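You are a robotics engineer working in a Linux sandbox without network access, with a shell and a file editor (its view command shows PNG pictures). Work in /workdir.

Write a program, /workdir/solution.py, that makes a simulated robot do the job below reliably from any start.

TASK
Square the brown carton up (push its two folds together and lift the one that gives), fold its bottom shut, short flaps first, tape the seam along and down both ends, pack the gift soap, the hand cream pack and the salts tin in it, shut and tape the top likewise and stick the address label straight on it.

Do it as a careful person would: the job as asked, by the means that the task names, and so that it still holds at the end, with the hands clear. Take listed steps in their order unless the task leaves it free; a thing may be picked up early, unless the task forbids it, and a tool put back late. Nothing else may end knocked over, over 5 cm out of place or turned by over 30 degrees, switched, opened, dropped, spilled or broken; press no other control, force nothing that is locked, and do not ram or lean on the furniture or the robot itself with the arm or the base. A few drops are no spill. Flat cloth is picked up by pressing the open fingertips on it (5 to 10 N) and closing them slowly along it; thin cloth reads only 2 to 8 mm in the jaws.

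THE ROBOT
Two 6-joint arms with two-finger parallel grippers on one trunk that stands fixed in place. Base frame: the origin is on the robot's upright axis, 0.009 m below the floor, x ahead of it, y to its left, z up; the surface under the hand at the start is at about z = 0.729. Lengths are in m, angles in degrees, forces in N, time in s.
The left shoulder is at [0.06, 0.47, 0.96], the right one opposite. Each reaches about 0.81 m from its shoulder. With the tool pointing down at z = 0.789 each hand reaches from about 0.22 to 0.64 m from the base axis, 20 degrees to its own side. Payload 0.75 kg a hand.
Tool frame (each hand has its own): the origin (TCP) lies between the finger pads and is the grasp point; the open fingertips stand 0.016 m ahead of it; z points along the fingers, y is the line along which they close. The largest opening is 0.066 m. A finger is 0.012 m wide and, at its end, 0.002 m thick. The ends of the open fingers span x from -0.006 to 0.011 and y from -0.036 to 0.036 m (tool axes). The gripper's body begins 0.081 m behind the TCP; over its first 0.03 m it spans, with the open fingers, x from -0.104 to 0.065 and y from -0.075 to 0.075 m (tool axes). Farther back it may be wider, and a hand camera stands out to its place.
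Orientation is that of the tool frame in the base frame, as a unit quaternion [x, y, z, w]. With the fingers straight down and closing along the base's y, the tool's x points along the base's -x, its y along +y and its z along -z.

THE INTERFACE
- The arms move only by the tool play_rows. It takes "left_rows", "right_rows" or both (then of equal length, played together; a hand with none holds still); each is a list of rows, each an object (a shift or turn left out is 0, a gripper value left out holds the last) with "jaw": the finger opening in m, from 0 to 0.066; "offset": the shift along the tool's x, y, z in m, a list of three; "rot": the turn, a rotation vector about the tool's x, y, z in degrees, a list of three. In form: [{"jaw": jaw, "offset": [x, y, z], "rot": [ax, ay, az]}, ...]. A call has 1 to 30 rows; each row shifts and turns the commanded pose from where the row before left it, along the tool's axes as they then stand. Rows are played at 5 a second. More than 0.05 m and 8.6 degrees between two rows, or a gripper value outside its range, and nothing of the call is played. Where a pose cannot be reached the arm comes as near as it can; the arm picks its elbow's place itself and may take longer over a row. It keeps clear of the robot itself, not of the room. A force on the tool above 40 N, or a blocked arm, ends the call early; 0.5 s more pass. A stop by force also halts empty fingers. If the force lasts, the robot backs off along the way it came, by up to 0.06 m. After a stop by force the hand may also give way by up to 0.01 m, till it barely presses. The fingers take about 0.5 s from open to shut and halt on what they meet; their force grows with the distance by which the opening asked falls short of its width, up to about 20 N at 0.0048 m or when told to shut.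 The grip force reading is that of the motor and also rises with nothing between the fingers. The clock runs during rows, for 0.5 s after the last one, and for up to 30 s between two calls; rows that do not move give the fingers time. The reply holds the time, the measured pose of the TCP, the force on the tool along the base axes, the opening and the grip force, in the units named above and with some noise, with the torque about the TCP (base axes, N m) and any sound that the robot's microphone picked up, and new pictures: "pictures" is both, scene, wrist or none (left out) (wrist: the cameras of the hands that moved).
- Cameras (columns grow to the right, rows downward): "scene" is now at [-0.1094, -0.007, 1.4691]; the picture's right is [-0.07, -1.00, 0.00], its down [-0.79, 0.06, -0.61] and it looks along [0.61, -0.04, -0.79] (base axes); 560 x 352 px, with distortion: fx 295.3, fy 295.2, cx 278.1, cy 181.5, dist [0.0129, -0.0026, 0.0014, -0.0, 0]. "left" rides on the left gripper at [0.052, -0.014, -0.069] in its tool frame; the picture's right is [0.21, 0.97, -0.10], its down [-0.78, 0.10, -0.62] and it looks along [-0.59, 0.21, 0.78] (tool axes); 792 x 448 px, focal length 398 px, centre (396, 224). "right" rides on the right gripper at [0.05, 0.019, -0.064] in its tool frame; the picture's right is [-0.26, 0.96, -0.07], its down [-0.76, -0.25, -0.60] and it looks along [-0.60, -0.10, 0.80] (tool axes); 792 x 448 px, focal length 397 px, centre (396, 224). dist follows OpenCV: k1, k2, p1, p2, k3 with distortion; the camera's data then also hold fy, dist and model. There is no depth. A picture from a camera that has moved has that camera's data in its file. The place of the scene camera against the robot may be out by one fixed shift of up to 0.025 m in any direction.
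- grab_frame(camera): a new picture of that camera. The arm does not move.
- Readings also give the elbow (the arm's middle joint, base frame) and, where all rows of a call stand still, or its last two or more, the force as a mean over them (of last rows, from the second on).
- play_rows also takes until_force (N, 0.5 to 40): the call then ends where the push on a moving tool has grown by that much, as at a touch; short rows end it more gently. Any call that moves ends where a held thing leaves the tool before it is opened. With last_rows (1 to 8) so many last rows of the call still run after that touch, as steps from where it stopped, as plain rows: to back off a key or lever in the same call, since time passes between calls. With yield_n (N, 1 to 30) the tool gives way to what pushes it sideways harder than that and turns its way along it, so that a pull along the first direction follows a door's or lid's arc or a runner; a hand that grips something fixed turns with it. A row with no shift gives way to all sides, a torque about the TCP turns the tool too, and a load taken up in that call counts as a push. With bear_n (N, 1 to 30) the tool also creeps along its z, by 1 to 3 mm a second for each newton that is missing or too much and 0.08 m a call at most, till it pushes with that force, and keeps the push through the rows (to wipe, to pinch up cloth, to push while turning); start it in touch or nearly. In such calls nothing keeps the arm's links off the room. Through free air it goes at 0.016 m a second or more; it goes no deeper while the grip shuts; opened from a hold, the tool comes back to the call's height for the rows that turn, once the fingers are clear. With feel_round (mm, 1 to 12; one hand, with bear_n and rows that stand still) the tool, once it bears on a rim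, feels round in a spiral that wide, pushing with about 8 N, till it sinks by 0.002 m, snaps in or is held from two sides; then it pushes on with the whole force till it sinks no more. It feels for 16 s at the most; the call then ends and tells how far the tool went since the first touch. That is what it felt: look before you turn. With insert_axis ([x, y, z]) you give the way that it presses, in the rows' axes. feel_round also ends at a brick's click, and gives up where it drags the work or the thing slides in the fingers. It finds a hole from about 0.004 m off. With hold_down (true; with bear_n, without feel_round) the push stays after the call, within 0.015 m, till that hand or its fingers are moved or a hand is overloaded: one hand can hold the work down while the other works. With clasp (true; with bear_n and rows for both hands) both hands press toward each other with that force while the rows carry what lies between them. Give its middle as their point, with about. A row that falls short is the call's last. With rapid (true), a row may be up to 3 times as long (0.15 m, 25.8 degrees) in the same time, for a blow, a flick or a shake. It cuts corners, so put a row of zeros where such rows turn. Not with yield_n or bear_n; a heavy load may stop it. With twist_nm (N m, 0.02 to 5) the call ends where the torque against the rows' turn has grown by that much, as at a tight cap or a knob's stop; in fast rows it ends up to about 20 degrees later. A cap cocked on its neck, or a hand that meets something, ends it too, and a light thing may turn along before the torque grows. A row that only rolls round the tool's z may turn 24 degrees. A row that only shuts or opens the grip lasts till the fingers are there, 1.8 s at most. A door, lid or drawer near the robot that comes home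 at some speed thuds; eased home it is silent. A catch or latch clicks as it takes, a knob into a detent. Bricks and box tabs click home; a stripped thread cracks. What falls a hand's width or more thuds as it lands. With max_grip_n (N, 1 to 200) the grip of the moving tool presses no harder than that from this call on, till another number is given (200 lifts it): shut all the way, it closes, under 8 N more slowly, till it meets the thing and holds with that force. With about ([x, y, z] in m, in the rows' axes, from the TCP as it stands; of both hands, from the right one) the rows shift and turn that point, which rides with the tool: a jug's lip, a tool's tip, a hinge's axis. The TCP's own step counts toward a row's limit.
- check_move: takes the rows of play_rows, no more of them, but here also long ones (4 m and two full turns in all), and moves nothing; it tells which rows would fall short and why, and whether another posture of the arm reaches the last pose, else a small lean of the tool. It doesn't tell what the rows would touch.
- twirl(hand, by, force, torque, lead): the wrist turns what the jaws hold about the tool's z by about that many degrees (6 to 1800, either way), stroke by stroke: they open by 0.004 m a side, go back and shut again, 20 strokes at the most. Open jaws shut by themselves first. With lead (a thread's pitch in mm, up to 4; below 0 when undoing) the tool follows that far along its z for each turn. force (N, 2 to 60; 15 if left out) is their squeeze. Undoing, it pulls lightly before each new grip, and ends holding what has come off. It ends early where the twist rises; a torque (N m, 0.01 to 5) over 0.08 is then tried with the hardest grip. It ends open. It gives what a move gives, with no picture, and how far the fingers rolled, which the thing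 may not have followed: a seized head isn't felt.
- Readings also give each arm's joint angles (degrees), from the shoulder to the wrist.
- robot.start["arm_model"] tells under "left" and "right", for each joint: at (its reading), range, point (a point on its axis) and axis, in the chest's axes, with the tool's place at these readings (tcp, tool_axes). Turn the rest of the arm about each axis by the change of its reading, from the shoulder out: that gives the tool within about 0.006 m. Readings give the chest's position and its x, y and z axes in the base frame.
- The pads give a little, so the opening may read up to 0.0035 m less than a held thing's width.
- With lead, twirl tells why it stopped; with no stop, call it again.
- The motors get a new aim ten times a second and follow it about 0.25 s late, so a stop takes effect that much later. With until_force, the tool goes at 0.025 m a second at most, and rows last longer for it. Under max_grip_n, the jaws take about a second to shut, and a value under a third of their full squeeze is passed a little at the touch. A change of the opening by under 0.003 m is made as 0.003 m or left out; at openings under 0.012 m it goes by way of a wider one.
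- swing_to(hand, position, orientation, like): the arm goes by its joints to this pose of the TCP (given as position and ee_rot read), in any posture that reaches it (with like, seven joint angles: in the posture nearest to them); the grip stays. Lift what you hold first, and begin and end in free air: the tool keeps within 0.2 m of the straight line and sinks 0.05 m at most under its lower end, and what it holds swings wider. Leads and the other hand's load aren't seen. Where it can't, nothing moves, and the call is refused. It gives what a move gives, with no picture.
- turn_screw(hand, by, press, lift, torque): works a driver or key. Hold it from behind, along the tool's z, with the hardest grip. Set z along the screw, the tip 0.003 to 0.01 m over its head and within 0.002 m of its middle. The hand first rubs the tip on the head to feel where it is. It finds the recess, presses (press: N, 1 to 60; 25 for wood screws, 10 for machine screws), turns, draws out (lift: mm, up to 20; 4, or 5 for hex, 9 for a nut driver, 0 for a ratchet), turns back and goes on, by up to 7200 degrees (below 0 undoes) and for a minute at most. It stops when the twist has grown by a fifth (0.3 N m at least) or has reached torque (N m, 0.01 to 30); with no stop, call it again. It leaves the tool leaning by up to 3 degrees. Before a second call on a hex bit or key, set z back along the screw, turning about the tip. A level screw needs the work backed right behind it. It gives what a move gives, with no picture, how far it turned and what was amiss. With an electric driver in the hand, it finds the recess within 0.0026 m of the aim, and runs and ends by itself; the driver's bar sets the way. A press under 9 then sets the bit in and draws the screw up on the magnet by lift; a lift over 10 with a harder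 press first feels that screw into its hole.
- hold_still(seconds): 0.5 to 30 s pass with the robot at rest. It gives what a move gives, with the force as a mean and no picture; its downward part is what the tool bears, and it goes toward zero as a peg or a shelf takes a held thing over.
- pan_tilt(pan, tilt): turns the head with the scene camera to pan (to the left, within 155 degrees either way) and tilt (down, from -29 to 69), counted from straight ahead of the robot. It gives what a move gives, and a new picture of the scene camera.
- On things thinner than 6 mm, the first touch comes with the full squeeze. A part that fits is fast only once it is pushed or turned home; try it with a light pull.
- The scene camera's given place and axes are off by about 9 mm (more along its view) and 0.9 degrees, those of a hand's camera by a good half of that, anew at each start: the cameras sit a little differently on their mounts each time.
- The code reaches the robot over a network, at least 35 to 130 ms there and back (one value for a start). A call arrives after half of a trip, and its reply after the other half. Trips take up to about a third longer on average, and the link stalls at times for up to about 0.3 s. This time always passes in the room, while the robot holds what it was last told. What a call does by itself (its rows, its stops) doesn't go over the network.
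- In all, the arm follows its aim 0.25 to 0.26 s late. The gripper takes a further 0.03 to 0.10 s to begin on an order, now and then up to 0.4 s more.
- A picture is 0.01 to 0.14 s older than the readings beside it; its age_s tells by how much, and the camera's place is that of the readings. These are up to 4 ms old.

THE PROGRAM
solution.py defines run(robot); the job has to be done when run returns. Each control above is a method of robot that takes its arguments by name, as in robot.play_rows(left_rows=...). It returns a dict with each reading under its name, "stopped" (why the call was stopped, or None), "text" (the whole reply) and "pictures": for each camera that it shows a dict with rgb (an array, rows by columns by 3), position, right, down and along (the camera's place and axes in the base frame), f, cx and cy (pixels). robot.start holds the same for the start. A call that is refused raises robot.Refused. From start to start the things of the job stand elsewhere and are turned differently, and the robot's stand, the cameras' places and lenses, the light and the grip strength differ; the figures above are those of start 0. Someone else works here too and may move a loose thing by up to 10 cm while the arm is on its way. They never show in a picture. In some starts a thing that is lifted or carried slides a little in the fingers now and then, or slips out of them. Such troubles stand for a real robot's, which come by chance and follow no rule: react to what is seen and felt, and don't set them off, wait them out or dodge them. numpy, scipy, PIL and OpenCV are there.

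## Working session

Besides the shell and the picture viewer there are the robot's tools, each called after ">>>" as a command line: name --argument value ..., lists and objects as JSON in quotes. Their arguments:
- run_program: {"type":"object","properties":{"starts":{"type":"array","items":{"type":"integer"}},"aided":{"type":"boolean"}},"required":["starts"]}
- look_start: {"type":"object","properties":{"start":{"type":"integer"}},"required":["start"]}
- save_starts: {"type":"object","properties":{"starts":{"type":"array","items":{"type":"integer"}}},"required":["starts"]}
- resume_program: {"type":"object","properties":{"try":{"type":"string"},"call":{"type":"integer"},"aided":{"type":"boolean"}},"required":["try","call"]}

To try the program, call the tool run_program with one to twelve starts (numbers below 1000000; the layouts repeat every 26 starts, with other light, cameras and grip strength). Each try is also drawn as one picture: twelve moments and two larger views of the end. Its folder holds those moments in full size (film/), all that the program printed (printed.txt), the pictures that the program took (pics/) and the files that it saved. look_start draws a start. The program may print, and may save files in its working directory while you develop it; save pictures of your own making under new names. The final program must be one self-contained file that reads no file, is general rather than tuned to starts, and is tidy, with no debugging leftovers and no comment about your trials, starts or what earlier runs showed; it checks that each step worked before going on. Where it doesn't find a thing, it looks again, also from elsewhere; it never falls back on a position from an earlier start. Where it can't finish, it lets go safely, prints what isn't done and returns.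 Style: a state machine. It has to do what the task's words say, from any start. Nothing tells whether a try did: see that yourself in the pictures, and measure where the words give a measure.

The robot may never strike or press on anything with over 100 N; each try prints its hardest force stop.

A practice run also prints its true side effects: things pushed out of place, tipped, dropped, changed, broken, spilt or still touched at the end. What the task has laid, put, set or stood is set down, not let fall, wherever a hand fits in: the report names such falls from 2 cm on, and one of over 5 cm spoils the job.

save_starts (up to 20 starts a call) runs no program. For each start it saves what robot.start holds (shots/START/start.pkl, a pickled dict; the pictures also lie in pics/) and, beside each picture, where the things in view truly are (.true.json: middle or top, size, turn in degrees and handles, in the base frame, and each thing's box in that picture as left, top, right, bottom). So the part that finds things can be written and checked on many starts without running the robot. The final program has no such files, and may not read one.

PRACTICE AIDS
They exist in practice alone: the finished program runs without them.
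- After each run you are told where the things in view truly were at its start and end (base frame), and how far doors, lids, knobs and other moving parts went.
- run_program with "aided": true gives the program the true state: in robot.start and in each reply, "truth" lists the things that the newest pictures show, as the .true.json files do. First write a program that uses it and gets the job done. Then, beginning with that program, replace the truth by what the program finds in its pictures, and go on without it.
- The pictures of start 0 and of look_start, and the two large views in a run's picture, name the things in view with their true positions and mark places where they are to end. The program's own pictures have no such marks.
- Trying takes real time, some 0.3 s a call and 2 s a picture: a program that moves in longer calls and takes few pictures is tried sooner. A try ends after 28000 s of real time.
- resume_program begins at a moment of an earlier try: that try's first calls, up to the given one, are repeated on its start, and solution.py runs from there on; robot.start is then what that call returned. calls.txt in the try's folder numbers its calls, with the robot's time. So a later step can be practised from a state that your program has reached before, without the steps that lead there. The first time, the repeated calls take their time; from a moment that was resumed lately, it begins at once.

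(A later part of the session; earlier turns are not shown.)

```bash
cd /workdir && sed -n 420,849p src/60_job.py
```

```text
        DEV.st("over")  #D
        arms.wait(14)
        out = (0.05, -0.02), (0.04, 0.05), (0.02, 0.14)
        arms.move({"left": [left(*place) for place in out], "right": [right(*place) for place in out]}, speed=0.08, push=dict.fromkeys(SIDE, NO_PUSH))
        carton.flaps[UPPER, [FAR, NEAR]] = 85
        self.stand_back()
        folds = self.see_carton("left", "right", flaps=(FAR, NEAR)).flaps[UPPER, [FAR, NEAR]]
        return "fold_long_flaps" if folds.min() > 68 else "fold_short_flaps"

    def fold_long_flaps(self):
        """For the first flap the right hand straddles the second: it backs the wall and keeps the near short flap down."""
        arms = self.arms
        carton = self.set_carton(TAPING_YAW)
        left, right = carton.hinge(LEFT), carton.hinge(RIGHT)
        straddle = lambda out, up: within_reach("right", right @ placed(vec(-CARD - out, 0.048, up), facing("right", EX, 3), TIP - 0.02 * EY))
        arms.glide({"left": at_flap("left", left, -0.025, 0.1, -0.035), "right": straddle(0.015, 0.1)}, jaws={"right": 0.04})
        self.confirm_carton()
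        arms.move({"left": at_flap("left", left, -0.015, 0.058, -0.035), "right": [straddle(0.015, 0.04), straddle(0.01, -0.01), straddle(0, -0.01)]}, speed=0.06)
        DEV.st("ready")  #D
        self.fold("left", left, -0.035)
        arms.move({"right": [straddle(0.012, 0.0), straddle(0.015, 0.1)]}, speed=0.08)
        arms.move({"right": [at_flap("right", right, -0.025, 0.1), at_flap("right", right, -0.015, 0.058)]}, speed=0.08, jaws={"right": OPEN})
        self.fold("right", right, 0.0)
        return "hold_shut"

    def astride(self, y, z):
        return on_top(self.carton.top(), -0.077, y, z, -52, 37)

    def hold_flaps(self):
        self.arms.move({"left": [self.astride(*place) for place in ((0.02, 0.04), (0.008, 0.02), (0, 0))]}, speed=0.04)
        self.arms.press({"left": -10 * EZ})
        DEV.st("left on"); DEV.state("")  #D

    def hold_shut(self):
        """The left hand takes both long flaps over, so that the right one is free for the tape gun."""
        arms = self.arms
        arms.move({"left": [at_flap("left", self.carton.hinge(LEFT), *place, -0.035) for place in ((0.04, 0.04), (0.01, 0.08))]}, speed=0.08, push={"left": NO_PUSH})
        arms.move({"left": self.astride(0.035, 0.07)}, jaws={"left": 0.055})
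        self.hold_flaps()
        arms.move({"right": [at_flap("right", self.carton.hinge(RIGHT), *place) for place in ((0.04, 0.04), (-0.03, 0.1))]}, speed=0.08, push={"right": NO_PUSH})
        self.carton.flaps[UPPER] = 90
        return "take_gun"

    # ------------------------------------------------------------ taping

    def gun_load(self, tool, force=NO_PUSH):
        """The push that carries the gun and presses its roller on with a force."""
        lever = lambda point: apply(tool @ self.gun_in_hand, point) - tool[:3, 3]
        return np.r_[GUN_WEIGHT * EZ + force, np.cross(lever((0.01, 0, 0)), GUN_WEIGHT * EZ) + np.cross(lever(ROLLER), force)]

    def gun_at(self, roller, tilt):
        """The tool pose that has the gun's roller at a place in the frame of the carton's top, nose down and tilted ahead."""
        nose = lean(EX, tilt)
        return self.carton.top() @ placed(vec(*roller), np.column_stack([nose, np.cross(-EY, nose), -EY]), ROLLER) @ inverse(self.gun_in_hand)

    def grip_gun(self, grasp, way_in, opening):
        """Comes to a grasp of the handle by poses in the gun's frame. Tells whether the gun stayed where it was seen."""
        arms, seen = self.arms, self.gun
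        arms.glide({"right": seen @ shifted(grasp, 0.15 * EZ)})
        for k, T in enumerate([*way_in, grasp]):
            self.see_gun()
            if np.linalg.norm(apply(self.gun, HANDLE) - apply(seen, HANDLE)) > 0.008:
                arms.move({"right": [seen @ back for back in [*way_in[:k][::-1], shifted(grasp, 0.15 * EZ)]]})
                return False
            arms.move({"right": self.gun @ T}, speed=0.07, jaws={"right": opening})
        DEV.state("", ["right"])  #D
        if self.gun_home is None:
            self.gun_home = self.gun
        if abs(arms.grip("right", 0.0, rows=3) - HANDLE_SIZE[1]) > 0.004:
            raise Trouble("the fingers have missed the gun's handle")
        return True

    def slide_gun(self, goal):
        """Shifts the gun on its board, with the hand upright."""
        arms, grasp = self.arms, pose((-0.055, -0.018, 0), tool_axes(-EZ, EY))
        if self.grip_gun(grasp, [shifted(grasp, 0.05 * EZ)], 0.055):
            end = goal @ grasp
            arms.move({"right": [shifted(arms["right"].aim, 0.004 * EZ), shifted(end, 0.004 * EZ), end]}, speed=0.02)
            arms.grip("right", 0.055, rows=2)
            arms.move({"right": shifted(end, 0.14 * EZ)}, speed=0.08)
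            self.gun = goal

    def roll(self, x, z, tilt, force=NO_PUSH, tolerance=1.0, speed=0.03):
        """Takes the roller to a place on the seam's line. Wrist and grip give, so the aim is corrected along the surface."""
        arms, top, goal, force = self.arms, self.carton.top(), vec(x, 0, z), vec(*force)
        error = lambda held: (apply(inverse(top) @ arms["right"].pose @ held, ROLLER) - goal) * (np.abs(force) < 2.5)
        for _ in range(5):
            T = self.gun_at(goal - self.roller_miss, tilt)
            arms.move({"right": T}, speed=speed, least=3, point=apply(self.gun_in_hand, ROLLER),
                      push={"right": self.gun_load(T, top[:3, :3] @ force)})
            held = self.see_held_gun()
            DEV.gun("%.0f,%.0f,%d f%s miss %s" % (x * 1e3, z * 1e3, tilt, fmt(force[::2]), fmt(self.roller_miss, 0, 1e3)))  #D
            self.roller_miss = np.clip(self.roller_miss + 0.7 * error(held if force.any() else self.gun_in_hand), -0.03, 0.03)
            if not force.any():
                self.gun_in_hand = held
            if np.linalg.norm(error(held) * (1, 0.5, 1)) < tolerance:
                break

    def take_gun(self):
        arms = self.arms
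        self.stand_back("right")
        self.see_carton("left", "right")
        room = trunk_gap(self.gun @ GUN_GRASP)
        if room < 0.008:
            self.slide_gun(shifted(self.gun, (0.025 - room) * EX))
            return "take_gun"
        if not self.grip_gun(GUN_GRASP, [GUN_GRASP @ pose(share * GUN_WAY_OUT) for share in (1, 0.5)], 0.052):
            return "take_gun"
        grasp, self.gun_in_hand = self.gun @ GUN_GRASP, inverse(GUN_GRASP)
        arms.move({"right": shifted(grasp, 0.03 * EZ)}, speed=0.03, push={"right": self.gun_load(grasp)})
        arms.move({"right": shifted(grasp, 0.15 * EZ)}, speed=0.08)
        self.gun_in_hand = self.see_held_gun()
        DEV.gun("up")  #D
        return "tape"

    def tape(self):
        """Rolls the tape up the far wall, along the seam and down the near wall, and cuts it."""
        arms, top, at, roll = self.arms, self.carton.top(), self.gun_at, self.roll
        wall = LONG / 2 + CARD + ROLLER_RADIUS
        self.roller_miss = np.zeros(3)
        arms.glide({"right": at(GUN_BESIDE, 15)}, push={"right": self.gun_load(at(GUN_BESIDE, 15))})
        self.gun_in_hand = self.see_held_gun()
        arms.move({"right": [at(p, 8) for p in ((0.07, -0.12, 0.045), (wall + 0.02, -0.02, 0.04), (wall + 0.018, 0, -0.02))]}, speed=0.08)
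        roll(wall + 0.01, -0.03, 8)
        roll(wall + 0.006, -0.038, 8, tolerance=0.004)
        roll(wall, -0.038, 8, (-4, 0, 0), speed=0.007)
        roll(wall, -0.04, 8, (-6, 0, 0))
        roll(wall, -TAPE_END, 8, (-6, 0, 0), tolerance=0.004)
        for z in (-0.03, -0.018, -0.008):
            roll(wall, z, 8, (-6, 0, 2))
        roll(wall + 0.004, 0.02, 8)
        roll(0.102, 0.02, 8, tolerance=0.005)
        for x in (0.102, 0.075, 0.035, -0.005):
            roll(x, ROLLER_RADIUS, 7, (-0.5, 0, -7))
        arms.move({"left": shifted(arms["left"].aim, 0.02 * EZ)}, speed=0.04, push={"left": NO_PUSH})
        arms.move({"left": [on_top(top, -0.075, 0.05, 0.02, -65, 45), on_top(top, -0.03, 0.06, 0.02, -90, 50)]})
        arms.move({"left": on_top(top, -0.03, 0.06, 0, -90, 50)}, speed=0.04)
        arms.press({"left": -14 * EZ})
        DEV.st("aside"); DEV.snap("left", "aside")  #D
        self.roller_miss[2] = 0.0
        for x, tilt in ((-0.035, 25), (-0.06, 45), (-0.085, 52), (-0.102, 57)):
            roll(x, ROLLER_RADIUS, tilt, (-0.5, 0, -7))
        roll(-wall - 0.01, 0.014, 57)
        roll(-wall - 0.005, -0.01, 57, tolerance=0.004)
        for z, force in ((-0.008, 4), (-0.012, 7), (-0.026, 7), (-0.038, 7)):
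            roll(-wall, z, 57, (force, 0, 0))
        roll(-wall, -TAPE_END, 57, (7, 0, 0), tolerance=0.004)
        roll(-wall, -TAPE_END + 0.004, 45, (6, 0, 0))
        roll(-wall - 0.02, -TAPE_END + 0.004, 38)
        arms.move({"right": [at((-wall - 0.02, 0, -0.02), 40), at((-wall - 0.015, -0.14, 0.04), 40)]}, speed=0.06)
        DEV.st("taped")  #D
        return "return_gun"

    def return_gun(self):
        """Lays the gun where it was taken from, or as near to there as the trunk lets the hand."""
        arms = self.arms
        arms.move({"left": shifted(arms["left"].aim, vec(0, 0.05, 0.06))}, speed=0.08, push={"left": NO_PUSH}, jaws={"left": OPEN})
        down = self.gun_home @ inverse(self.gun_in_hand)
        arms.move({"right": self.gun_at(GUN_BESIDE, 15)})
        arms.glide({"right": shifted(down, 0.15 * EZ)}, push={"right": self.gun_load(down)})
        self.gun_in_hand = self.see_held_gun()
        shortfall = max(0.0, 0.018 - trunk_gap(self.gun_home @ inverse(self.gun_in_hand)))
        self.gun = shifted(self.gun_home, shortfall * EX)
        down = self.gun @ inverse(self.gun_in_hand)
        arms.move({"right": shifted(down, 0.05 * EZ)}, speed=0.08)
        arms.move({"right": down}, speed=0.03)
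        arms.press({"right": NO_PUSH})
        arms.grip("right", 0.05, rows=2)
        if shortfall < 0.015:
            self.gun_home = None
        arms.move({"right": [down @ pose(GUN_WAY_OUT), shifted(down, 0.15 * EZ)]}, speed=0.08)
        return "check_tape"

    def check_tape(self):
        """Sees that the tape runs all along the seam and down both ends."""
        self.stand_back()
        carton = self.see_carton("left", "right")
        views = self.look("left", "scene")
        self.arms.glide({"right": self.watching("right", carton.middle, 0.7, 0.3, 0.26)})
        bare = bare_length(views + self.look("right"), carton)
        self.stand_back("right")
        DEV.log("bare", bare)  #D
        if bare < 0.015:
            self.steps_done = 4 if self.packed else 2
            return "take_label" if self.packed else "turn_over"
        if not self.see_carton("left", "right", flaps=(LEFT, RIGHT)).shut:
            return "fold_long_flaps"
        self.carton = carton
        self.arms.glide({"left": self.astride(0.035, 0.07)}, jaws={"left": 0.055})
        self.hold_flaps()
        return "take_gun"

    # ------------------------------------------------------------ packing

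    def turn_over(self):
        """Clasps the long walls and rolls the carton onto its bottom: the left hand turns it, the right one is the pivot."""
        arms = self.arms
        self.stand_back()
        carton = self.see_carton("left", "right")
        across = carton.place[:3, 1]
        start = carton.middle - 0.015 * EZ
        end = self.work_place(vec(0.38, 0.005, 0), 0.18) + (self.table + TALL / 2 + CARD + 0.015) * EZ
        high = vec(*end[:2], self.table + 0.185)

        def clasp(middle, gap, dip, roll):
            poses = {}
            for hand, slant, spun in (("left", dip, roll), ("right", 28, 180)):
                out = SIDE[hand] * across
                axes = turn(np.cross(out, EZ), slant) @ turn(across, spun) @ tool_axes(-out, np.cross(EZ, out))
                poses[hand] = placed(middle + (SHORT / 2 + CARD + gap + 0.007 * sin(slant)) * out, axes, TIP)
            return poses

        arms.glide(clasp(start + 0.1 * EZ, 0.04, 20, 0), like={"right": PIVOT_POSTURE})
        arms.move(clasp(start, 0.012, 11, 0), speed=0.08, jaws={"left": OPEN, "right": 0.0})
        arms.settle("left", "right")
        self.confirm_carton()
        self.maybe = [Carton(pose(end - 0.015 * EZ, carton.place[:3, :3]), 180 - carton.angle, [[90] * 4, [0] * 4])]
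        arms.move(clasp(start, -0.001, 11, 0), speed=0.02)
        arms.press({hand: -SIDE[hand] * 11 * across for hand in SIDE}, rows=6)
        DEV.st("clasp"); DEV.state("")  #D
        arms.move(clasp(start + 0.02 * EZ, -0.001, 6, 0), speed=0.04)
        arms.move(clasp(high, -0.001, 0, 0), speed=0.05)
        DEV.st("lift"); DEV.state("")  #D
        for roll in (-90, -180):
            arms.move(clasp(high, -0.001, 0, roll), turning=30)
            DEV.st("roll")  #D
        arms.move(clasp(end + 0.02 * EZ, -0.001, 9, -180), speed=0.05)
        DEV.st("low"); DEV.state("")  #D
        arms.move(clasp(end - 0.004 * EZ, -0.001, 9, -180), speed=0.03)
        arms.press(dict.fromkeys(SIDE, NO_PUSH), rows=6)
        DEV.st("down"); DEV.state("")  #D
        arms.move(clasp(end + 0.02 * EZ, 0.025, 12, -180), speed=0.05)
        arms.move(clasp(end + 0.16 * EZ, 0.07, 30, -180), jaws={"right": OPEN})
        self.carton, self.maybe = self.maybe[0], [carton]
        return "review"

    def next_good(self):
        return next((name for name in BERTHS if name not in self.packed), None)

    def take_good(self):
        """Picks the next of the goods up, with a last look from just above it."""
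        arms, name = self.arms, self.next_good()
        self.stand_back()
        self.see_carton("left", "right")
        self.look_down({"left": self.goods[name].middle})
        views = self.look("left", "scene")
        for other in BERTHS:
            if other not in self.packed:
                self.see_good(views, other)
        grasp = self.grasp_of(name)
        arms.glide({"left": within_reach("left", shifted(grasp, 0.09 * EZ))})
        arms.move({"left": shifted(grasp, 0.035 * EZ)}, speed=0.08)
        arms.settle("left")
        good, filled = measure_good(views, self.eyes.look("left"), name, self.goods[name])
        DEV.log("shift", fmt(good.middle - self.goods[name].middle, 1, 1e3), "%.2f" % filled)  #D
        if filled < 0.6:
            arms.move({"left": within_reach("left", shifted(grasp, 0.15 * EZ))})
            return "take_good"
        grasp = self.taken_from = shifted(grasp, good.middle - self.goods[name].middle)
        self.goods[name] = good
        arms.move({"left": [shifted(grasp, 0.03 * EZ), grasp]}, speed=0.03)
        opening = arms.grip("left", 0.0, rows=3, max_grip_n=GOODS_GRIP)
        DEV.good(name, "shut")  #D
        if abs(opening - good.size[1]) > 0.007:
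            arms.grip("left", OPEN, rows=2)
            raise Trouble(f"the fingers have not closed on the {name}")
        arms.move({"left": [shifted(grasp, 0.03 * EZ), within_reach("left", shifted(grasp, 0.09 * EZ))]}, speed=0.08, push={"left": EZ})
        self.check_held(name)
        return "put_good"

    def check_held(self, name):
        if self.arms["left"].opening < self.goods[name].size[1] - 0.01:
            raise Trouble(f"the {name} has slipped out of the fingers")

    def put_good(self):
        """Sets it down in the carton. The hand slants so that its body passes between the flaps."""
        arms, name = self.arms, self.next_good()
        x, y, way, slant = BERTHS[name]

        def at(x_share, y_share, up):
            floor = pose((*self.carton.middle[:2], self.table + 2 * CARD + self.goods[name].size[2]), self.carton.place[:3, :3])
            return floor @ pose((x_share * x, y_share * y, up), tool_axes(lean(level(way), slant), level(way + 90)))

        arms.glide({"left": shifted(at(0, 1, 0.22), 0.25 * EY)})
        self.see_carton("right")
        self.check_held(name)
        arms.glide({"left": within_reach("left", at(0.5, 0.3, 0.2))})
        arms.move({"left": [at(0.6, 0.3, 0.155), at(0.7, 0.9, 0.13), at(0.85, 0.9, 0.09), at(0.95, 0.9, 0.045)]}, speed=0.06)
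        arms.settle("left", tolerance=0.002)
        DEV.good(name, "in"); DEV.st("")  #D
        arms.move({"left": at(1, 1, 0)}, speed=0.03, push={"left": NO_PUSH})
        DEV.good(name, "down"); DEV.st(""); DEV.state("", ["left"])  #D
        self.check_held(name)
        arms.grip("left", min(OPEN, arms["left"].opening + 0.012), rows=2)
        self.packed.append(name)
        arms.move({"left": [at(1, 1, 0.03), at(0.85, 1, 0.09), within_reach("left", at(0.6, 1, 0.19))]}, speed=0.07)
        arms.grip("left", OPEN, max_grip_n=200)
        DEV.good(name, "left")  #D
        return "take_good" if self.next_good() else "check_goods"

    def check_goods(self):
        """Looks into the carton, and beside it for what does not show there."""
        floor = vec(*self.carton.middle[:2], self.table + 2 * CARD)
        self.arms.glide({"left": self.watching("left", floor, 0.0, 0.06, 0.4)}, jaws={"left": OPEN})
        views = self.look("left")
        for name, good in list(self.goods.items()):
            support = find_good(views, name, good.size, floor, (0.16, 0.12), good.lying)[1]
            DEV.log("inside", name, "%.2f" % support)  #D
            if name not in self.packed and support > 0.5:
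                self.packed.append(name)
            elif name in self.packed and support < 0.15:
                self.look_down({"left": good.middle})
                with contextlib.suppress(Trouble):
                    self.see_good(self.look("left", "scene"), name)
                    self.packed.remove(name)
        if self.next_good():
            return "take_good"
        self.steps_done = 3
        return "fold_short_flaps"

    def grasp_of(self, name):
        """The grasp near the top of one of the goods that is best to reach and keeps the fingers off the others."""
        good, options = self.goods[name], []
        others = [other for other_name, other in self.goods.items() if other is not good and other_name not in self.packed]
        tin, slant = name == TIN and not good.lying, BERTHS[name][3]
        for side, skew, less in itertools.product(range(0, 360, 30 if tin else 180), (0, -10, 10), (0, 14)):
            way = heading(good.place[:, 0]) + side
            p = good.middle + (good.size[2] / 2 - 0.004) * EZ + (-0.006 if tin else 0.004) * level(way)
            T = pose(p, tool_axes(lean(level(way + skew), slant - less), level(way + skew + 90)))
            room = min([other.gap(apply(T, [TIP + 0.04 * EY, TIP - 0.04 * EY])) for other in others] + [0.015, trunk_gap(T) - 0.01])
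            for low, high in zip(postures("left", T, 4), postures("left", shifted(T, 0.09 * EZ), 4)):
                options.append((min(joint_margin(low) + 25, abs(low[4]), abs(high[4]), 25) + 2000 * room - 0.02 * abs(low[5]) - abs(skew) - 0.7 * less, T))
        if not options:
            raise Trouble(f"the {name} is out of reach")
        return max(options, key=lambda option: option[0])[1]

    # ------------------------------------------------------------ the label

    def take_label(self):
        """Pinches the corner that overhangs the feeder and peels the label off."""
        arms = self.arms
        self.look_down({"right": self.board.middle})
        self.see_board()
        label = self.board.place @ LABEL_ON_BOARD
        at = lambda back, shift=0: label @ placed(LABEL_PINCH + shift - back * self.label_way, tool_axes(lean(self.label_way, 72), EZ), TIP)
        for way in range(78, 100, 2):
            self.label_way = level(way)
            if trunk_gap(at(0.04, -0.02 * EZ)) > 0.008:
                break
        arms.glide({"right": at(0.05, 0.08 * EZ)}, like={"right": LEVEL_POSTURE}, jaws={"right": 0.03})
        DEV.snap("right", "high")  #D
        arms.move({"right": at(0.04, 0.004 * EZ)}, speed=0.06)
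        arms.settle("right")
        DEV.snap("right", "hover")  #D
        arms.move({"right": at(0)}, speed=0.03)
        arms.grip("right", 0.0, rows=3)
        arms.move({"right": [at(0, shift) for shift in ((-0.01, 0, 0.01), (-0.02, 0, 0.04), (-0.02, 0, 0.12))]}, speed=0.04)
        DEV.label("up")  #D
        return "bring_label"

    def with_label(self, up, pitch, back=0.0):
        way = self.label_way
        return self.carton.top() @ placed(LABEL_PLACE + LABEL_PINCH + up * EZ - back * way, turn(EY, pitch) @ tool_axes(way, EZ), TIP)

    def bring_label(self):
        arms, at = self.arms, self.with_label
        self.stand_back("left")
        self.see_carton("left")
        arms.glide({"right": at(0.13, 12, 0.04)}, like={"right": LEVEL_POSTURE})
        arms.move({"right": [at(0.09, 12), at(0.06, 10)]}, speed=0.06)
        arms.settle("right")
        DEV.label("hover")  #D
        return "lay_label"

    def dab(self, x, y):
        """Lifts the left fingertips and presses them on another place of the carton's top."""
        arms, over = self.arms, lambda z: on_top(self.carton.top(), x, y, z, -70, 45)
        arms.press({"left": NO_PUSH}, rows=2)
        arms.move({"left": [shifted(arms["left"].aim, 0.01 * EZ), over(0.012), over(0.002)]}, speed=0.06, least=2)
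        arms.press({"left": -6 * EZ}, rows=3)

    def lay_label(self):
        """Lays the label along the right flap, far end first; the left hand holds it while the right one lets go."""
        arms, at = self.arms, self.with_label
        arms.move({"right": [at(0.035, 10, -0.003), at(0.012, 20)]}, speed=0.02)
        DEV.label("low")  #D
        arms.glide({"left": on_top(self.carton.top(), *(LABEL_PLACE + (0.045, 0, 0.07)), -70, 45)}, jaws={"left": 0.0})
        for x in (0.045, 0.02, -0.005):
            self.dab(LABEL_PLACE[0] + x, LABEL_PLACE[1])
        DEV.label("held")  #D
        arms.play({"right": [at(0.019, 20)] * 3}, jaws={"right": 0.016})
        arms.move({"right": shifted(at(0.014, 20), -0.04 * EY)}, speed=0.015)
        arms.move({"right": [shifted(at(0.014, 20), away) for away in ((0.02, -0.08, 0.05), (0.06, -0.14, 0.13))]}, speed=0.08)
        arms.move({"left": shifted(arms["left"].aim, 0.08 * EZ)}, speed=0.06, push={"left": NO_PUSH})
        DEV.label("laid")  #D
        return "press_label"

    def press_label(self):
        """Sees where the label has come to lie, and dabs it down all over."""
        arms = self.arms
        self.stand_back()
        top = self.see_carton("left", "right").top()
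        label, _, support = find_label(self.look("left", "right", "scene"), top)
        DEV.found("address label", label, support)  #D
        if support < 0.6:
            return "take_label" if self.visits["take_label"] < 3 else self.give_up()
        label = inverse(top) @ label
        arms.glide({"left": on_top(top, *label[:2, 3], 0.07, -70, 45)}, jaws={"left": 0.0})
        for x in (0.05, 0.03, 0.01, -0.01, -0.03, -0.05):
            for y in (0.024, -0.024):
                self.dab(*apply(label, (x, y, 0))[:2])
            self.see_carton("right")
        arms.move({"left": shifted(arms["left"].aim, 0.08 * EZ)}, speed=0.06, push={"left": NO_PUSH})
        DEV.label("end")  #D
        skew = abs(wrap(heading(label[:, 0]), 90))
        if skew > 10:
            print(f"Not done: the label is {skew:.0f} degrees from straight")
        self.steps_done = 5
        return "tidy_up"

    def tidy_up(self):
        self.stand_back()
        if self.gun_home is not None and np.linalg.norm((self.gun - self.gun_home)[:3, 3]) > 0.02:
            self.slide_gun(self.gun_home)
            return "tidy_up"
        return None


def run(robot):
    Job(robot).work()
```

```bash
cd /workdir && cat src/20_arms.py
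```

```text
# ---------------------------------------------------------------- the arms

SIDE = {"left": 1.0, "right": -1.0}
OTHER = {"left": "right", "right": "left"}
UPPER_ARM, UPPER_BEND, FOREARM, HAND = math.hypot(0.3, 0.06), math.atan2(0.06, 0.3), 0.3, 0.2
JOINT_RANGE = np.array([[-175, 175], [-104, 70], [2, 178], [-175, 175], [-105, 126], [-175, 175]], float)
JOINT_DRAG = vec(0.12, 0.55, 0.35, 0.15, 0.26, 0.22)  # degrees by which friction holds a joint back
JOINT_GIVE = vec(0.75, 0.2, 0.25, 1.5, 0.7, 5.0)  # degrees that a joint gives for each N m
USUAL_POSTURE = vec(0, 0, 90, 0, 120, 0)
TIP = vec(0, 0, 0.016)
OPEN = 0.066
NO_PUSH = np.zeros(3)
FINGER = np.vstack([box((-0.007, 0.012), (0, 0.003), [0.017]), box((-0.03, 0.036), [0], [-0.068]), box((-0.014, 0.034), [0.04], [-0.068])])
GRIPPER = [box((-0.022, 0.022), (-0.076, 0.076), (-0.068, -0.098)), box((-0.11, 0.02), (-0.024, 0.024), (-0.096, -0.13)),
           box((0.02, 0.072), (-0.04, 0.04), (-0.06, -0.11))]
LINK_END = np.vstack([box(*[(-0.025, 0.025)] * 3), 0.043 * np.eye(3), -0.043 * np.eye(3)])


def shoulder(hand):
    return vec(0.06, 0.47 * SIDE[hand], 0.9602)


def linkage(hand, q):
    """Tool pose, joint axes and a point on each axis, for six joint angles."""
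    s = -SIDE[hand]
    waist = turn(EZ, s * q[0])
    fore = waist @ turn(EY, q[1] + q[2])
    rolled = fore @ turn(EZ, s * q[3])
    R = rolled @ turn(EY, q[4]) @ turn(EZ, s * q[5])
    elbow = shoulder(hand) + waist @ turn(EY, q[1]) @ vec(0.06, 0, 0.3)
    wrist = elbow + FOREARM * fore[:, 2]
    axes = np.array([s * EZ, waist[:, 1], waist[:, 1], s * fore[:, 2], rolled[:, 1], s * R[:, 2]])
    return pose(wrist + HAND * R[:, 2], R), axes, np.array([shoulder(hand)] * 2 + [elbow] + [wrist] * 3)


def forward(hand, q):
    return linkage(hand, q)[0]


def postures(hand, T, margin=0.0):
    """The sets of joint angles (elbow up) that reach a tool pose."""
    s = -SIDE[hand]
    w = T[:3, 3] - HAND * T[:3, 2] - shoulder(hand)
    d = np.linalg.norm(w)
    if not 0.1 < d < UPPER_ARM + FOREARM - 0.003:
        return []
    slant = math.atan2(math.hypot(w[0], w[1]), w[2])
    upper = slant - math.acos((UPPER_ARM ** 2 + d * d - FOREARM ** 2) / (2 * UPPER_ARM * d))
    fore = slant + math.acos((FOREARM ** 2 + d * d - UPPER_ARM ** 2) / (2 * FOREARM * d))
    arm = [s * heading(w), math.degrees(upper - UPPER_BEND), math.degrees(fore - upper + UPPER_BEND)]
    M = (turn(EZ, heading(w)) @ turn(EY, math.degrees(fore))).T @ T[:3, :3]
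    bend = math.degrees(math.acos(np.clip(M[2, 2], -1, 1)))
    a, b = heading(M[:, 2]), heading((-M[2, 0], M[2, 1]))
    both = vec(*arm, s * a, bend, s * b), vec(*arm, s * wrap(a + 180), -bend, s * wrap(b + 180))
    return [q for q in both if joint_margin(q) > margin]


def joint_margin(q):
    return min((q - JOINT_RANGE[:, 0]).min(), (JOINT_RANGE[:, 1] - q).min())


def trunk_gap(T):
    """How far the gripper's body is from the plate that the arms stand on."""
    return (apply(T, np.vstack(GRIPPER))[:, ::2] - (0.18, 0.835)).max(1).min()


def within_reach(hand, T, point=TIP, reach=0.58):
    """The pose, leant about a point of the tool toward the shoulder as far as the arm needs it."""
    p = apply(T, point)
    for _ in range(90):
        wrist = T[:3, 3] - HAND * T[:3, 2]
        if np.linalg.norm(wrist - shoulder(hand)) < reach:
            break
        T = placed(p, turn(np.cross(wrist - p, shoulder(hand) - p), 1) @ T[:3, :3], point)
    return T


def joint_sag(hand, q, push):
    """How far each joint gives under the arm's weight and the tool's push (force and torque)."""
    T, axes, points = linkage(hand, q)
    masses = (0.7, points[2], 2), (1.5, points[3], 3), (1.0, points[3] + 0.1 * T[:3, 2], 6), (-1.0, points[3], 3)
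    weight = sum(m * np.cross(axes, p - points)[:, 2] * (np.arange(6) < n) for m, p, n in masses)
    torque = np.cross(axes, T[:3, 3] - points) @ push[:3] + axes @ push[3:]
    return -weight * vec(0, 1.36, 0.9, 5, 2.5, 0) - JOINT_GIVE * torque


class Arm:
    """What is known of one arm: its readings, its aim and the command that leads it there."""

    def __init__(self, hand, reading):
        self.hand = hand
        self.zero = np.zeros(6)  # true joint angles less the readings
        self.base = np.eye(4)  # how the whole arm leans about its shoulder
        self.drag, self.push, self.trim = np.zeros((3, 6))
        self.read(reading)
        self.jaw = self.opening
        self.restart()

    def read(self, reply):
        field = lambda name: reply[f"{self.hand}_{name}"]
        self.read_joints = np.delete(np.array(field("joint angles"), float), 2)
        self.read_pose = pose(field("position"), Rotation.from_quat(field("ee_rot")).as_matrix())
        self.opening = field("opening")

    def restart(self):
        """Takes the place where the arm stands for its aim."""
        self.aim, self.aim_joints, self.command = self.pose, self.joints, self.read_pose
        self.drag, self.push = np.zeros((2, 6))

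    @property
    def joints(self):
        return self.read_joints + self.zero

    @property
    def pose(self):
        return self.misreading(self.read_joints) @ self.read_pose

    def holds(self, width):
        return self.jaw == 0 and self.opening > width

    def reach(self, q):
        return self.base @ forward(self.hand, q)

    def posture(self, T, like):
        options = postures(self.hand, inverse(self.base) @ T)
        if not options:
            raise Trouble(f"the {self.hand} arm cannot reach {np.round(T[:3, 3], 3)}")
        return min(options, key=lambda q: np.abs(q - like).sum())

    def misreading(self, read_joints):
        """Takes the tool, and all that rides on it, from where it is read to where it is."""
        return self.reach(read_joints + self.zero) @ inverse(forward(self.hand, read_joints))

    def parts(self):
        """The fingers, the gripper's body and the links, each as the corners of a convex body."""
        T = self.pose
        parts = [(FINGER + self.opening / 2 * EY) * (1, side, 1) for side in (-1, 1)] + GRIPPER
        joints = [apply(T, -0.1 * EZ), *apply(self.base, linkage(self.hand, self.joints)[2][[3, 2, 1]])]
        return [apply(T, part) for part in parts] + [np.vstack([a + LINK_END, b + LINK_END]) for a, b in zip(joints, joints[1:])]

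    def lead(self, q):
        """The joint angles to command so that the joints come to rest at q."""
        self.drag = np.clip(self.drag + 4 * (q - self.aim_joints), -JOINT_DRAG, JOINT_DRAG)
        self.aim, self.aim_joints = self.reach(q), q
        return q - self.zero + self.drag + self.trim - joint_sag(self.hand, q, self.push)

    def plan(self, path):
        """The joint angles from the present aim on through the poses."""
        plan = [self.aim_joints]
        for T in path:
            plan.append(self.posture(T, plan[-1]))
        return np.array(plan)

    def haste(self, plan):
        """Each step of a plan as a share of the longest that is played in one row."""
        tools = Rotation.from_matrix([forward(self.hand, q)[:3, :3] for q in plan])
        return np.maximum(np.abs(np.diff(plan, axis=0)).max(1) / 14, np.degrees((tools[:-1].inv() * tools[1:]).magnitude()) / 7.1)

    def row(self, q, push):
        self.push = push
        before, self.command = self.command, forward(self.hand, self.lead(q))
        step = inverse(before) @ self.command
        return {"offset": step[:3, 3].tolist(), "rot": rotvec(step[:3, :3]).tolist()}


class Arms(dict):
    """Both arms, moved to absolute tool poses. Arguments for the hands are dicts by hand."""

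    def __init__(self, robot):
        super().__init__({hand: Arm(hand, robot.start) for hand in SIDE})
        self.robot = robot
        self.heard = ""

    def call(self, control, **arguments):
        try:
            reply = getattr(self.robot, control)(**arguments)
        except self.robot.Refused as refusal:
            raise Trouble(str(refusal)) from refusal
        for hand, arm in self.items():
            if hand + "_position" in reply:
                arm.read(reply)
        self.heard += str(reply.get("heard") or "")
        return reply

    def wait(self, seconds):
        self.call("hold_still", seconds=seconds)

    def swing(self, hand, T, like=USUAL_POSTURE):
        """A move through free air, after which the command is known afresh."""
        arm = self[hand]
        arm.trim = np.zeros(6)
        q = arm.lead(arm.posture(T, like))
        arm.command = forward(hand, q)
        self.call("swing_to", hand=hand, position=arm.command[:3, 3].tolist(), like=np.insert(q, 2, 0).tolist(),
                  orientation=Rotation.from_matrix(arm.command[:3, :3]).as_quat().tolist())

    def play(self, paths, jaws=None, push=None, **options):
        """Plays one pose a row, or slower where a joint would race, while each tool's push goes to its new value."""
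        count = max(map(len, paths.values()))
        plans = {hand: self[hand].plan(list(path) + [path[-1]] * (count - len(path))) for hand, path in paths.items()}
        parts = 1 + np.max([self[hand].haste(plan) for hand, plan in plans.items()], axis=0).astype(int)
        moments = np.concatenate([k + np.arange(1, n + 1) / n for k, n in enumerate(parts)])
        steps = {}
        for hand, plan in plans.items():
            start, goal = self[hand].push, np.r_[(push or {}).get(hand, self[hand].push), NO_PUSH][:6]
            steps[hand] = [(vec(*[np.interp(t, range(count + 1), q) for q in plan.T]), start + (goal - start) * t / count) for t in moments]
        for first in range(0, len(moments), 30):
            rows = {hand + "_rows": [self[hand].row(*step) for step in steps[hand][first:first + 30]] for hand in paths}
            for hand, width in (jaws or {}).items():
                if width != self[hand].jaw:
                    rows[hand + "_rows"][0]["jaw"] = self[hand].jaw = float(width)
            reply = self.call("play_rows", **rows, **options)
            stop = reply["stopped"] or next((key for key in reply if "out of reach" in key), None)
            if stop:
                for hand in paths:
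                    self[hand].restart()
                raise Trouble(stop)

    def move(self, goals, speed=0.12, turning=35.0, point=(0, 0, 0), least=1, **options):
        """Goes straight to a pose, or through a list of poses in step with the other hand."""
        goals = {hand: [g] if isinstance(g, np.ndarray) else list(g) for hand, g in goals.items()}
        at = {hand: self[hand].aim for hand in goals}
        paths = {hand: [] for hand in goals}
        for k in range(max(map(len, goals.values()))):
            to = {hand: g[min(k, len(g) - 1)] for hand, g in goals.items()}
            steps = [inverse(at[hand]) @ to[hand] for hand in goals]
            seconds = max(max(np.linalg.norm(s[:3, 3]) / speed, np.linalg.norm(rotvec(s[:3, :3])) / turning) for s in steps)
            count = max(least, math.ceil(5 * seconds - 1e-6))
            for hand in goals:
                paths[hand] += [between(at[hand], to[hand], (i + 1) / count, point) for i in range(count)]
            at = to
        self.play(paths, **options)

    def glide(self, goals, like=None, pace=5.0, **options):
        """Goes to a pose by the joints, in the posture nearest to like. Rows cannot lead through a straight wrist."""
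        ends = {hand: self[hand].posture(T, (like or {}).get(hand, USUAL_POSTURE)) for hand, T in goals.items()}
        for hand, end in ends.items():
            self[hand].trim = np.zeros(6)
            if np.abs(np.linspace(self[hand].aim_joints[4], end[4])).min() < 12:
                self.swing(hand, goals[hand], end)
        count = max(math.ceil(np.linalg.norm(q - self[hand].aim_joints) / pace) for hand, q in ends.items()) + 1
        self.play({hand: [self[hand].reach(q) for q in np.linspace(self[hand].aim_joints, end, count + 1)[1:]]
                   for hand, end in ends.items()}, **options)

    def press(self, push, rows=4):
        """Changes the push of the tools where they are."""
        self.play({hand: [self[hand].aim] * rows for hand in push}, push=push)

    def grip(self, hand, width, rows=1, **options):
        self[hand].jaw = width
        self.call("play_rows", **{hand + "_rows": [{"jaw": float(width)}] * rows}, **options)
        return self[hand].opening

    def settle(self, *hands, tolerance=0.0015):
        """In free air: trims the commands till the tools are at their aims."""
        for _ in range(5):
            off = [self[hand] for hand in hands if np.linalg.norm((self[hand].pose - self[hand].aim)[:3, 3]) > tolerance]
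            if not off:
                break
            for arm in off:
                error = arm.aim_joints - arm.joints
                turned = (error * arm.drag < 0) & (np.abs(error) > 0.1)
                arm.trim = arm.trim + np.where(error * arm.drag > 0, error, 0)
                arm.drag = np.where(turned, 0.8 * np.sign(error) * JOINT_DRAG, arm.drag)
            self.play({arm.hand: [arm.aim] * 2 for arm in off})
        DEV.state("settle", hands)  #D
```

```bash
cd /workdir && cat dev/harness.py | head -120; cat dev/aid.py | head -120
```

```text
# ================================================================ development harness (not in the final program)
import sys, pickle, os, traceback, time, base64, zlib, copy


def freeze(o):
    if isinstance(o, View): return None
    if isinstance(o, Arms): return ("@Arms", {h: freeze(a) for h, a in o.items()}, o.heard)
    if type(o).__module__ == Job.__module__ and hasattr(o, "__dict__"):
        return ("@obj", type(o).__name__, {k: freeze(v) for k, v in vars(o).items() if not (k in ("arms", "eyes") and not isinstance(o, Job))})
    if isinstance(o, dict): return {k: freeze(v) for k, v in o.items()}
    if isinstance(o, list): return [freeze(v) for v in o]
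    return copy.deepcopy(o)


def thaw(o, job):
    if isinstance(o, tuple) and len(o) and isinstance(o[0], str) and o[0] == "@Arms":
        for h, a in o[1].items(): vars(job.arms[h]).update(a[2])
        job.arms.heard = o[2]
        return job.arms
    if isinstance(o, tuple) and len(o) and isinstance(o[0], str) and o[0] == "@obj":
        x = job if o[1] == "Job" else job.eyes if o[1] == "Eyes" else object.__new__(globals()[o[1]])
        vars(x).update({k: thaw(v, job) for k, v in o[2].items()})
        return x
    if isinstance(o, dict): return {k: thaw(v, job) for k, v in o.items()}
    if isinstance(o, list): return [thaw(v, job) for v in o]
    return o


def fmt(v, n=0, k=1):
    return ",".join("%.*f" % (n, x * k) for x in np.ravel(v))


class Dev:
    def __init__(self):
        self.rec, self.lines, self.pics, self.calls, self.truth, self.fresh, self.keep, self.job, self.snaps = [], [], [], 0, {}, {}, {}, None, {}
        self.now = {}; self.keep['held'] = np.eye(4), 0

    def __getattr__(self, name):
        return lambda *a, **k: None

    def wrap(self, robot):
        dev = self

        class W:
            Refused = robot.Refused
            start = robot.start

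            def __getattr__(self, name):
                def call(**kw):
                    dev.calls += 1
                    try:
                        r = getattr(robot, name)(**kw)
                    except robot.Refused as e:
                        dev.log("REFUSED", name, e)
                        raise
                    dev.seen(r)
                    dev.rec.append(dict(call=dev.calls, what=(name, {k: len(v) if k.endswith("_rows") else v for k, v in kw.items()}), state=dev.job and dev.job.state,
                                        reply={k: v for k, v in r.items() if k not in ("pictures", "text") or k == "text" and r.get("stopped")}))
                    if dev.job:
                        for h, a in dev.job.arms.items():
                            if h + "_position" in r: a.read(r)
                        dev.mark()
                    if r.get("heard") and str(r["heard"]).strip("[]', rip"): dev.log("heard", r["heard"])
                    if r.get("stopped"): dev.log("STOPPED", r["stopped"])
                    return r
                return call
        self.robot = W()
        self.seen(robot.start)
        return self.robot

    def trouble(self):
        self.log("TROUBLE", " ".join("%s:%d" % (f.name, f.lineno) for f in traceback.extract_tb(sys.exc_info()[2])[1:]), repr(sys.exc_info()[1]))
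        if globals().get("DRY") or self.job.troubles >= 4: raise Halt()

    def mark(self):
        self.snaps[self.calls] = freeze(self.job)

    def seen(self, r):
        self.now = {**self.now, **r}
        if r.get("truth"):
            self.fresh = {t["name"]: t for t in r["truth"]}
            self.truth.update(self.fresh)
        for cam, p in (r.get("pictures") or {}).items():
            self.pics.append(dict(call=self.calls, cam=cam, tag=self.job.state if self.job else "", truth=dict(self.truth), fresh=list(self.fresh),
                                  reading={k: v for k, v in self.now.items() if k not in ("pictures", "truth", "text", "arm_model")},
                                  png=cv2.imencode(".png", p["rgb"][:, :, ::-1])[1], pic={k: v for k, v in p.items() if k != "rgb"}))

    def log(self, *a):
        with np.printoptions(precision=4, suppress=True, linewidth=200):
            self.lines.append("[%d] " % self.calls + " ".join(("%.4f" % x if isinstance(x, float) else str(x)) for x in a))

    def snap(self, cam="scene", tag=""):
        v = self.job.eyes.look(cam)
        self.pics[-1]["tag"] += ":" + tag
        return v

    def state(self, tag, hands=("left", "right")):
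        for h in hands:
            a = self.job.arms[h]; M = a.pose
            self.log(tag, h[0], "p", fmt(M[:3, 3], 0, 1e3), "e", fmt((M - a.aim)[:3, 3], 1, 1e3), "r", fmt(rotvec(M[:3, :3] @ a.aim[:3, :3].T)),
                     "F", fmt(self.now[h + "_contact_force"]), "j%.1f" % (a.opening * 1000))

    def save(self):
        pickle.dump(dict(rec=self.rec, pics=self.pics, snaps=self.snaps, keep=self.keep, truth0=RESUME["truth"] if RESUME else {}), open("dev.pkl", "wb"))
        open("log.txt", "w").write("\n".join(self.lines) + "\n")


DEV = Dev()


class Halt(BaseException):
    pass


def enter(job):
    DEV.mark()
    DEV.log("==", job.state, "t=%.0f" % DEV.now.get("time_s", 0))
    if job.state in STOP and DEV.rec: raise Halt()


# ---------------- truth in place of perception
def tr(name):
    return DEV.truth.get(name) or DEV.truth.get("brown carton " + name)


def true_carton(like, truth=None, fresh=None):
    truth = truth or DEV.truth; fresh = {k: truth[k] for k in (fresh or DEV.fresh)}
    if sum("wall" in k for k in fresh) == 0: fresh = truth
    g = lambda n: fresh.get("brown carton " + n)
    a = np.mean([180 - g(n)["now"] if n == "back wall" else g(n)["now"] for n in ("left wall", "right wall", "back wall") if g(n)])
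    M = Carton(np.eye(4), a); c = M.corners(); P, Q = [], []
    for side, (n, corner) in enumerate((("left", 1), ("back", 2), ("right", 3), ("front", None))):
        w = g(n + " wall") or (fresh.get("brown carton") if n == "front" else None)
        if w:
            P.append((c[side] + c[(side + 1) % 4]) / 2 - CARD / 2 * M.hinge(side)[:3, 0]); Q.append(w["centre"])
            if corner:
                for e in (-0.1, 0.1):
                    P.append(c[corner] + e * EZ); Q.append(np.array(w["pivot"]) - e * np.array(w["axis"]))
    P, Q = np.array(P), np.array(Q); R = Rotation.align_vectors(Q - Q.mean(0), P - P.mean(0))[0].as_matrix()
    M.place = pose(Q.mean(0) - R @ P.mean(0), R)
    options = [Carton(M.place @ pose(R=F), b) for F, b in ((np.eye(3), a), (turn(EZ, 180), a), (turn(EX, 180), 180 - a), (turn(EY, 180), 180 - a))]
    C = max(options, key=lambda C: np.trace(C.place[:3, :3].T @ like.place[:3, :3])) if like else options[0]
    for side, n in enumerate(("left", "back", "right", "front")):
        for end, e in enumerate(("bottom", "top")):
            f = truth.get("brown carton %s %s flap" % (n, e))
            if f:
                k = min(itertools.product(range(2), range(4)), key=lambda k: np.linalg.norm((C.hinge(k[1], k[0]) - M.hinge(side, end))[:3, 3]))
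                C.flaps[k] = f["now"]
    return C


def describe(C):
    z = C.place[:3, 2]; tilt = math.degrees(math.acos(min(1, np.abs(C.place[2, :3]).max())))
    return "%s y%.0f t%.0f a%.0f" % (fmt(C.middle, 0, 1e3), heading(C.place[:, 0]), tilt, C.angle) + (" FLNR " + fmt(C.flaps[UPPER]) if np.abs(C.flaps[UPPER]).max() > 3 else "")


def st(tag):
    DEV.snap("scene", tag)
    DEV.log(tag, describe(true_carton(DEV.job.carton)))


def true_gun(job):
    g = DEV.fresh.get("red tape gun")
    if not g: return None
    G = job.arms["right"].pose @ inverse(GUN_GRASP)
    a = unit(G[:3, :3] @ vec(-0.094, -0.018, 0)); b = unit(np.array(g["handles"][0]) - g["centre"])
    return pose(g["centre"] + job.bias, spin(np.degrees(np.cross(a, b))) @ G[:3, :3])


def gun(tag):
    job = DEV.job; G = true_gun(job); a = job.arms["right"]; D = GUN_GRASP @ inverse(a.pose) @ G
    DEV.log(tag, "roller", fmt(apply(inverse(job.carton.top()) @ G, ROLLER), 0, 1e3), "slip", fmt(apply(D, GUN_GRASP[:3, 3]) - GUN_GRASP[:3, 3], 0, 1e3), fmt(rotvec(D[:3, :3])), "err", fmt(apply(inverse(job.carton.top()) @ a.pose @ DEV.keep["held"][0], ROLLER) - apply(inverse(job.carton.top()) @ G, ROLLER), 0, 1e3), "%.2f" % DEV.keep["held"][1], "j%.1f" % (a.opening * 1e3), job.arms.heard.replace("rip", "r").replace(", ", "")); job.arms.heard = ""


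def good(name, tag):
    job = DEV.job; DEV.snap("left", tag); t = tr(name); a = job.arms["left"]; c = t["centre"] + job.bias
    DEV.log(name[:5], tag, "hand", fmt(apply(inverse(a.pose), c), 0, 1e3), "box", fmt(apply(inverse(job.carton.place), c)[:2], 0, 1e3), "foot %.0f" % (1e3 * (t["foot_top_z"][0] + job.bias[2] - job.table)), "tilt", t.get("tilt"), "j%.1f" % (a.opening * 1e3))


def label(tag):
    job = DEV.job; DEV.snap("scene", tag); t = tr("address label"); top = job.carton.top()
    DEV.log(tag, fmt(apply(inverse(top), t["centre"] + job.bias), 0, 1e3), "yaw %.0f" % wrap(t["yaw"] + 90 - heading(top[:, 0]), 180), "tilt", t.get("tilt"), "z", fmt(t["foot_top_z"] + job.bias[2] - top[2, 3], 0, 1e3), describe(true_carton(job.carton))[:17])
    for h in SIDE: DEV.snap(h, tag)


def gauge():
    job = DEV.job; DEV.snap("scene"); job.bias = job.carton.middle - true_carton(job.carton).middle


def found(name, place, support, size=None):
    t = tr(name)
    DEV.log("found", name[-9:], fmt(place[:3, 3] - t["centre"] - DEV.job.bias, 0, 1e3), "%.0f" % wrap(heading(place[:, 0]) - t.get("yaw", 0), 90), "%.2f" % support, fmt(size - t["size"], 0, 1e3) if size is not None else "")


def seen_carton(support):
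    C = DEV.job.carton; T = true_carton(C)
    DEV.log("seen", describe(C), "err", fmt(C.middle - T.middle - DEV.job.bias, 0, 1e3), fmt([heading(C.place[:, 0]) - heading(T.place[:, 0]), C.angle - T.angle, np.abs(C.flaps - T.flaps).max()]), "%.2f" % support)


DEV.label = label; DEV.st = st; DEV.gun = gun; DEV.good = good; DEV.gauge = gauge; DEV.found = found; DEV.carton = seen_carton
```

```bash
cd /workdir && for s in 15 54 55 20 53; do echo "== $s"; ./lg 81:$s 220 'table|settle| a2 | a8 |^a2|^a8|a17|shift' | head -14; done
```

```text
== 15
66 table 0.7 0.68
78 seen 485,-11,738 y86 t0 a2 err -1,-0,-1 -0,-0,0 0.76
78 shift -60,15,0 86
89 seen 432,3,737 y88 t0 a2 err -0,0,-2 -0,0,0 0.77
89 shift -10,5,0 88
93 seen 432,2,737 y88 t0 a2 err -1,-0,-2 -0,0,0 0.76
98 seen 432,3,739 y88 t0 a2 err -0,-0,-0 -0,-0,0 0.62
104 settle l p 451,166,759 e -0.1,0.6,-0.4 r -0,-0,0 F -1,1,3 j65.7
104 settle r p 425,-161,763 e -0.6,-1.1,-2.2 r -0,0,0 F 10,7,-7 j65.7
107 a2 422,5,735 y87 t0 a2 span 369
109 a8 415,-14,736 y88 t1 a2 span 317
111 a2 414,-15,735 y88 t0 a2 span 328
121 seen 421,-17,738 y87 t0 a2 err -1,-0,-1 -1,-0,0 0.75
125 seen 421,-17,737 y87 t0 a2 err -1,0,-2 -0,-0,0 0.76
== 54
66 table 1.7 0.58
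78 seen 414,0,731 y72 t0 a2 err -1,0,-1 -0,-0,0 0.69
78 shift 10,-10,0 72
89 seen 420,-9,731 y87 t0 a2 err -1,-1,-0 -0,-0,0 0.74
89 shift 0,0,0 87
93 seen 420,-8,731 y87 t0 a2 err -1,-1,-1 -0,-0,0 0.74
98 seen 420,-9,732 y87 t0 a2 err -1,-1,-0 0,-0,0 0.60
104 settle l p 441,155,752 e -1.9,0.4,-0.2 r -0,0,-0 F -7,5,4 j65.8
104 settle r p 409,-172,758 e -1.6,-1.2,-0.6 r -0,0,0 F 3,2,-9 j65.8
107 a2 418,-24,731 y89 t0 a2 span 333
109 a8 416,-41,731 y91 t0 a2 span 293
111 a2 416,-41,731 y91 t0 a2 span 325
121 seen 415,-45,732 y91 t0 a2 err -1,-0,-0 -1,-0,0 0.72
125 seen 415,-45,731 y91 t0 a2 err -1,-0,-1 -0,-0,0 0.73
== 55
66 table 1.5 0.69
78 seen 415,12,730 y101 t0 a2 err -1,-0,-1 0,0,0 0.77
78 shift 0,20,0 101
89 seen 416,31,730 y90 t0 a2 err -1,-0,-1 0,0,0 0.81
89 shift 0,0,0 90
93 seen 416,31,730 y90 t0 a2 err -1,-0,-1 0,0,0 0.80
98 seen 417,31,730 y90 t0 a2 err 0,0,-0 0,0,0 0.64
104 settle l p 429,196,750 e -0.4,1.3,-1.4 r 0,0,0 F 7,-4,-6 j65.9
104 settle r p 414,-132,755 e -1.1,-0.1,-1.9 r 0,0,0 F 9,8,-8 j65.9
107 a2 413,13,731 y91 t1 a2 span 334
109 a8 411,0,731 y92 t0 a2 span 294
111 a2 411,0,731 y92 t0 a2 span 327
121 seen 412,1,730 y92 t0 a2 err -1,-0,-1 0,0,0 0.81
125 seen 411,2,730 y92 t0 a2 err -1,0,-0 0,0,0 0.81
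== 20
66 table 1.5 0.60
79 seen 436,-7,719 y103 t0 a2 err -0,-0,-1 -0,0,0 0.67
79 shift 0,0,0 103
90 seen 437,-8,719 y90 t0 a2 err -1,0,-1 -0,-0,0 0.68
90 shift 0,0,0 90
94 seen 437,-8,720 y90 t0 a2 err -0,-0,-1 -0,-0,0 0.68
99 seen 437,-8,721 y90 t0 a2 err -1,0,1 -0,0,0 0.74
105 settle l p 450,157,740 e -0.5,1.5,-0.9 r 0,-0,-0 F -9,6,4 j66.0
105 settle r p 436,-172,746 e -1.2,-0.6,-0.8 r -0,0,-0 F 3,3,2 j66.0
108 a2 434,-5,720 y90 t0 a2 span 370
110 a8 434,-5,725 y90 t0 a6 span 369
112 a17 434,-5,737 y90 t0 a16 span 377
367 settle l p 441,83,827 e 1.2,0.5,-0.4 r 0,-0,0 F 10,-4,-5 j66.0
367 settle r p 349,-114,831 e -0.4,-0.9,-0.5 r -0,-0,-0 F -5,-5,7 j0.0
== 53
66 table 1.0 0.61
78 seen 413,-39,729 y85 t0 a2 err -0,-0,-0 -0,-0,0 0.69
78 shift 10,20,0 85
89 seen 421,-22,729 y88 t0 a2 err 0,-1,-1 -0,-0,0 0.71
89 shift 0,0,0 88
93 seen 421,-22,728 y88 t0 a2 err -0,-0,-1 -0,-0,0 0.72
98 seen 421,-20,729 y88 t0 a2 err -0,1,-0 -1,-0,0 0.57
102 settle l p 439,141,749 e -0.4,0.0,-0.4 r -0,0,0 F -9,6,5 j65.8
102 settle r p 414,-184,755 e -0.5,0.4,-0.3 r -0,-0,0 F -2,-1,-5 j66.0
105 a2 423,-19,727 y88 t0 a2 span 369
107 a8 422,-19,732 y88 t0 a6 span 369
109 a17 422,-19,745 y88 t0 a16 span 376
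381 settle l p 438,87,832 e 0.0,1.4,-3.5 r 0,0,1 F 15,-6,-10 j65.8
381 settle r p 347,-111,840 e -0.3,-1.1,0.2 r 0,0,0 F -5,-5,6 j0.0
```

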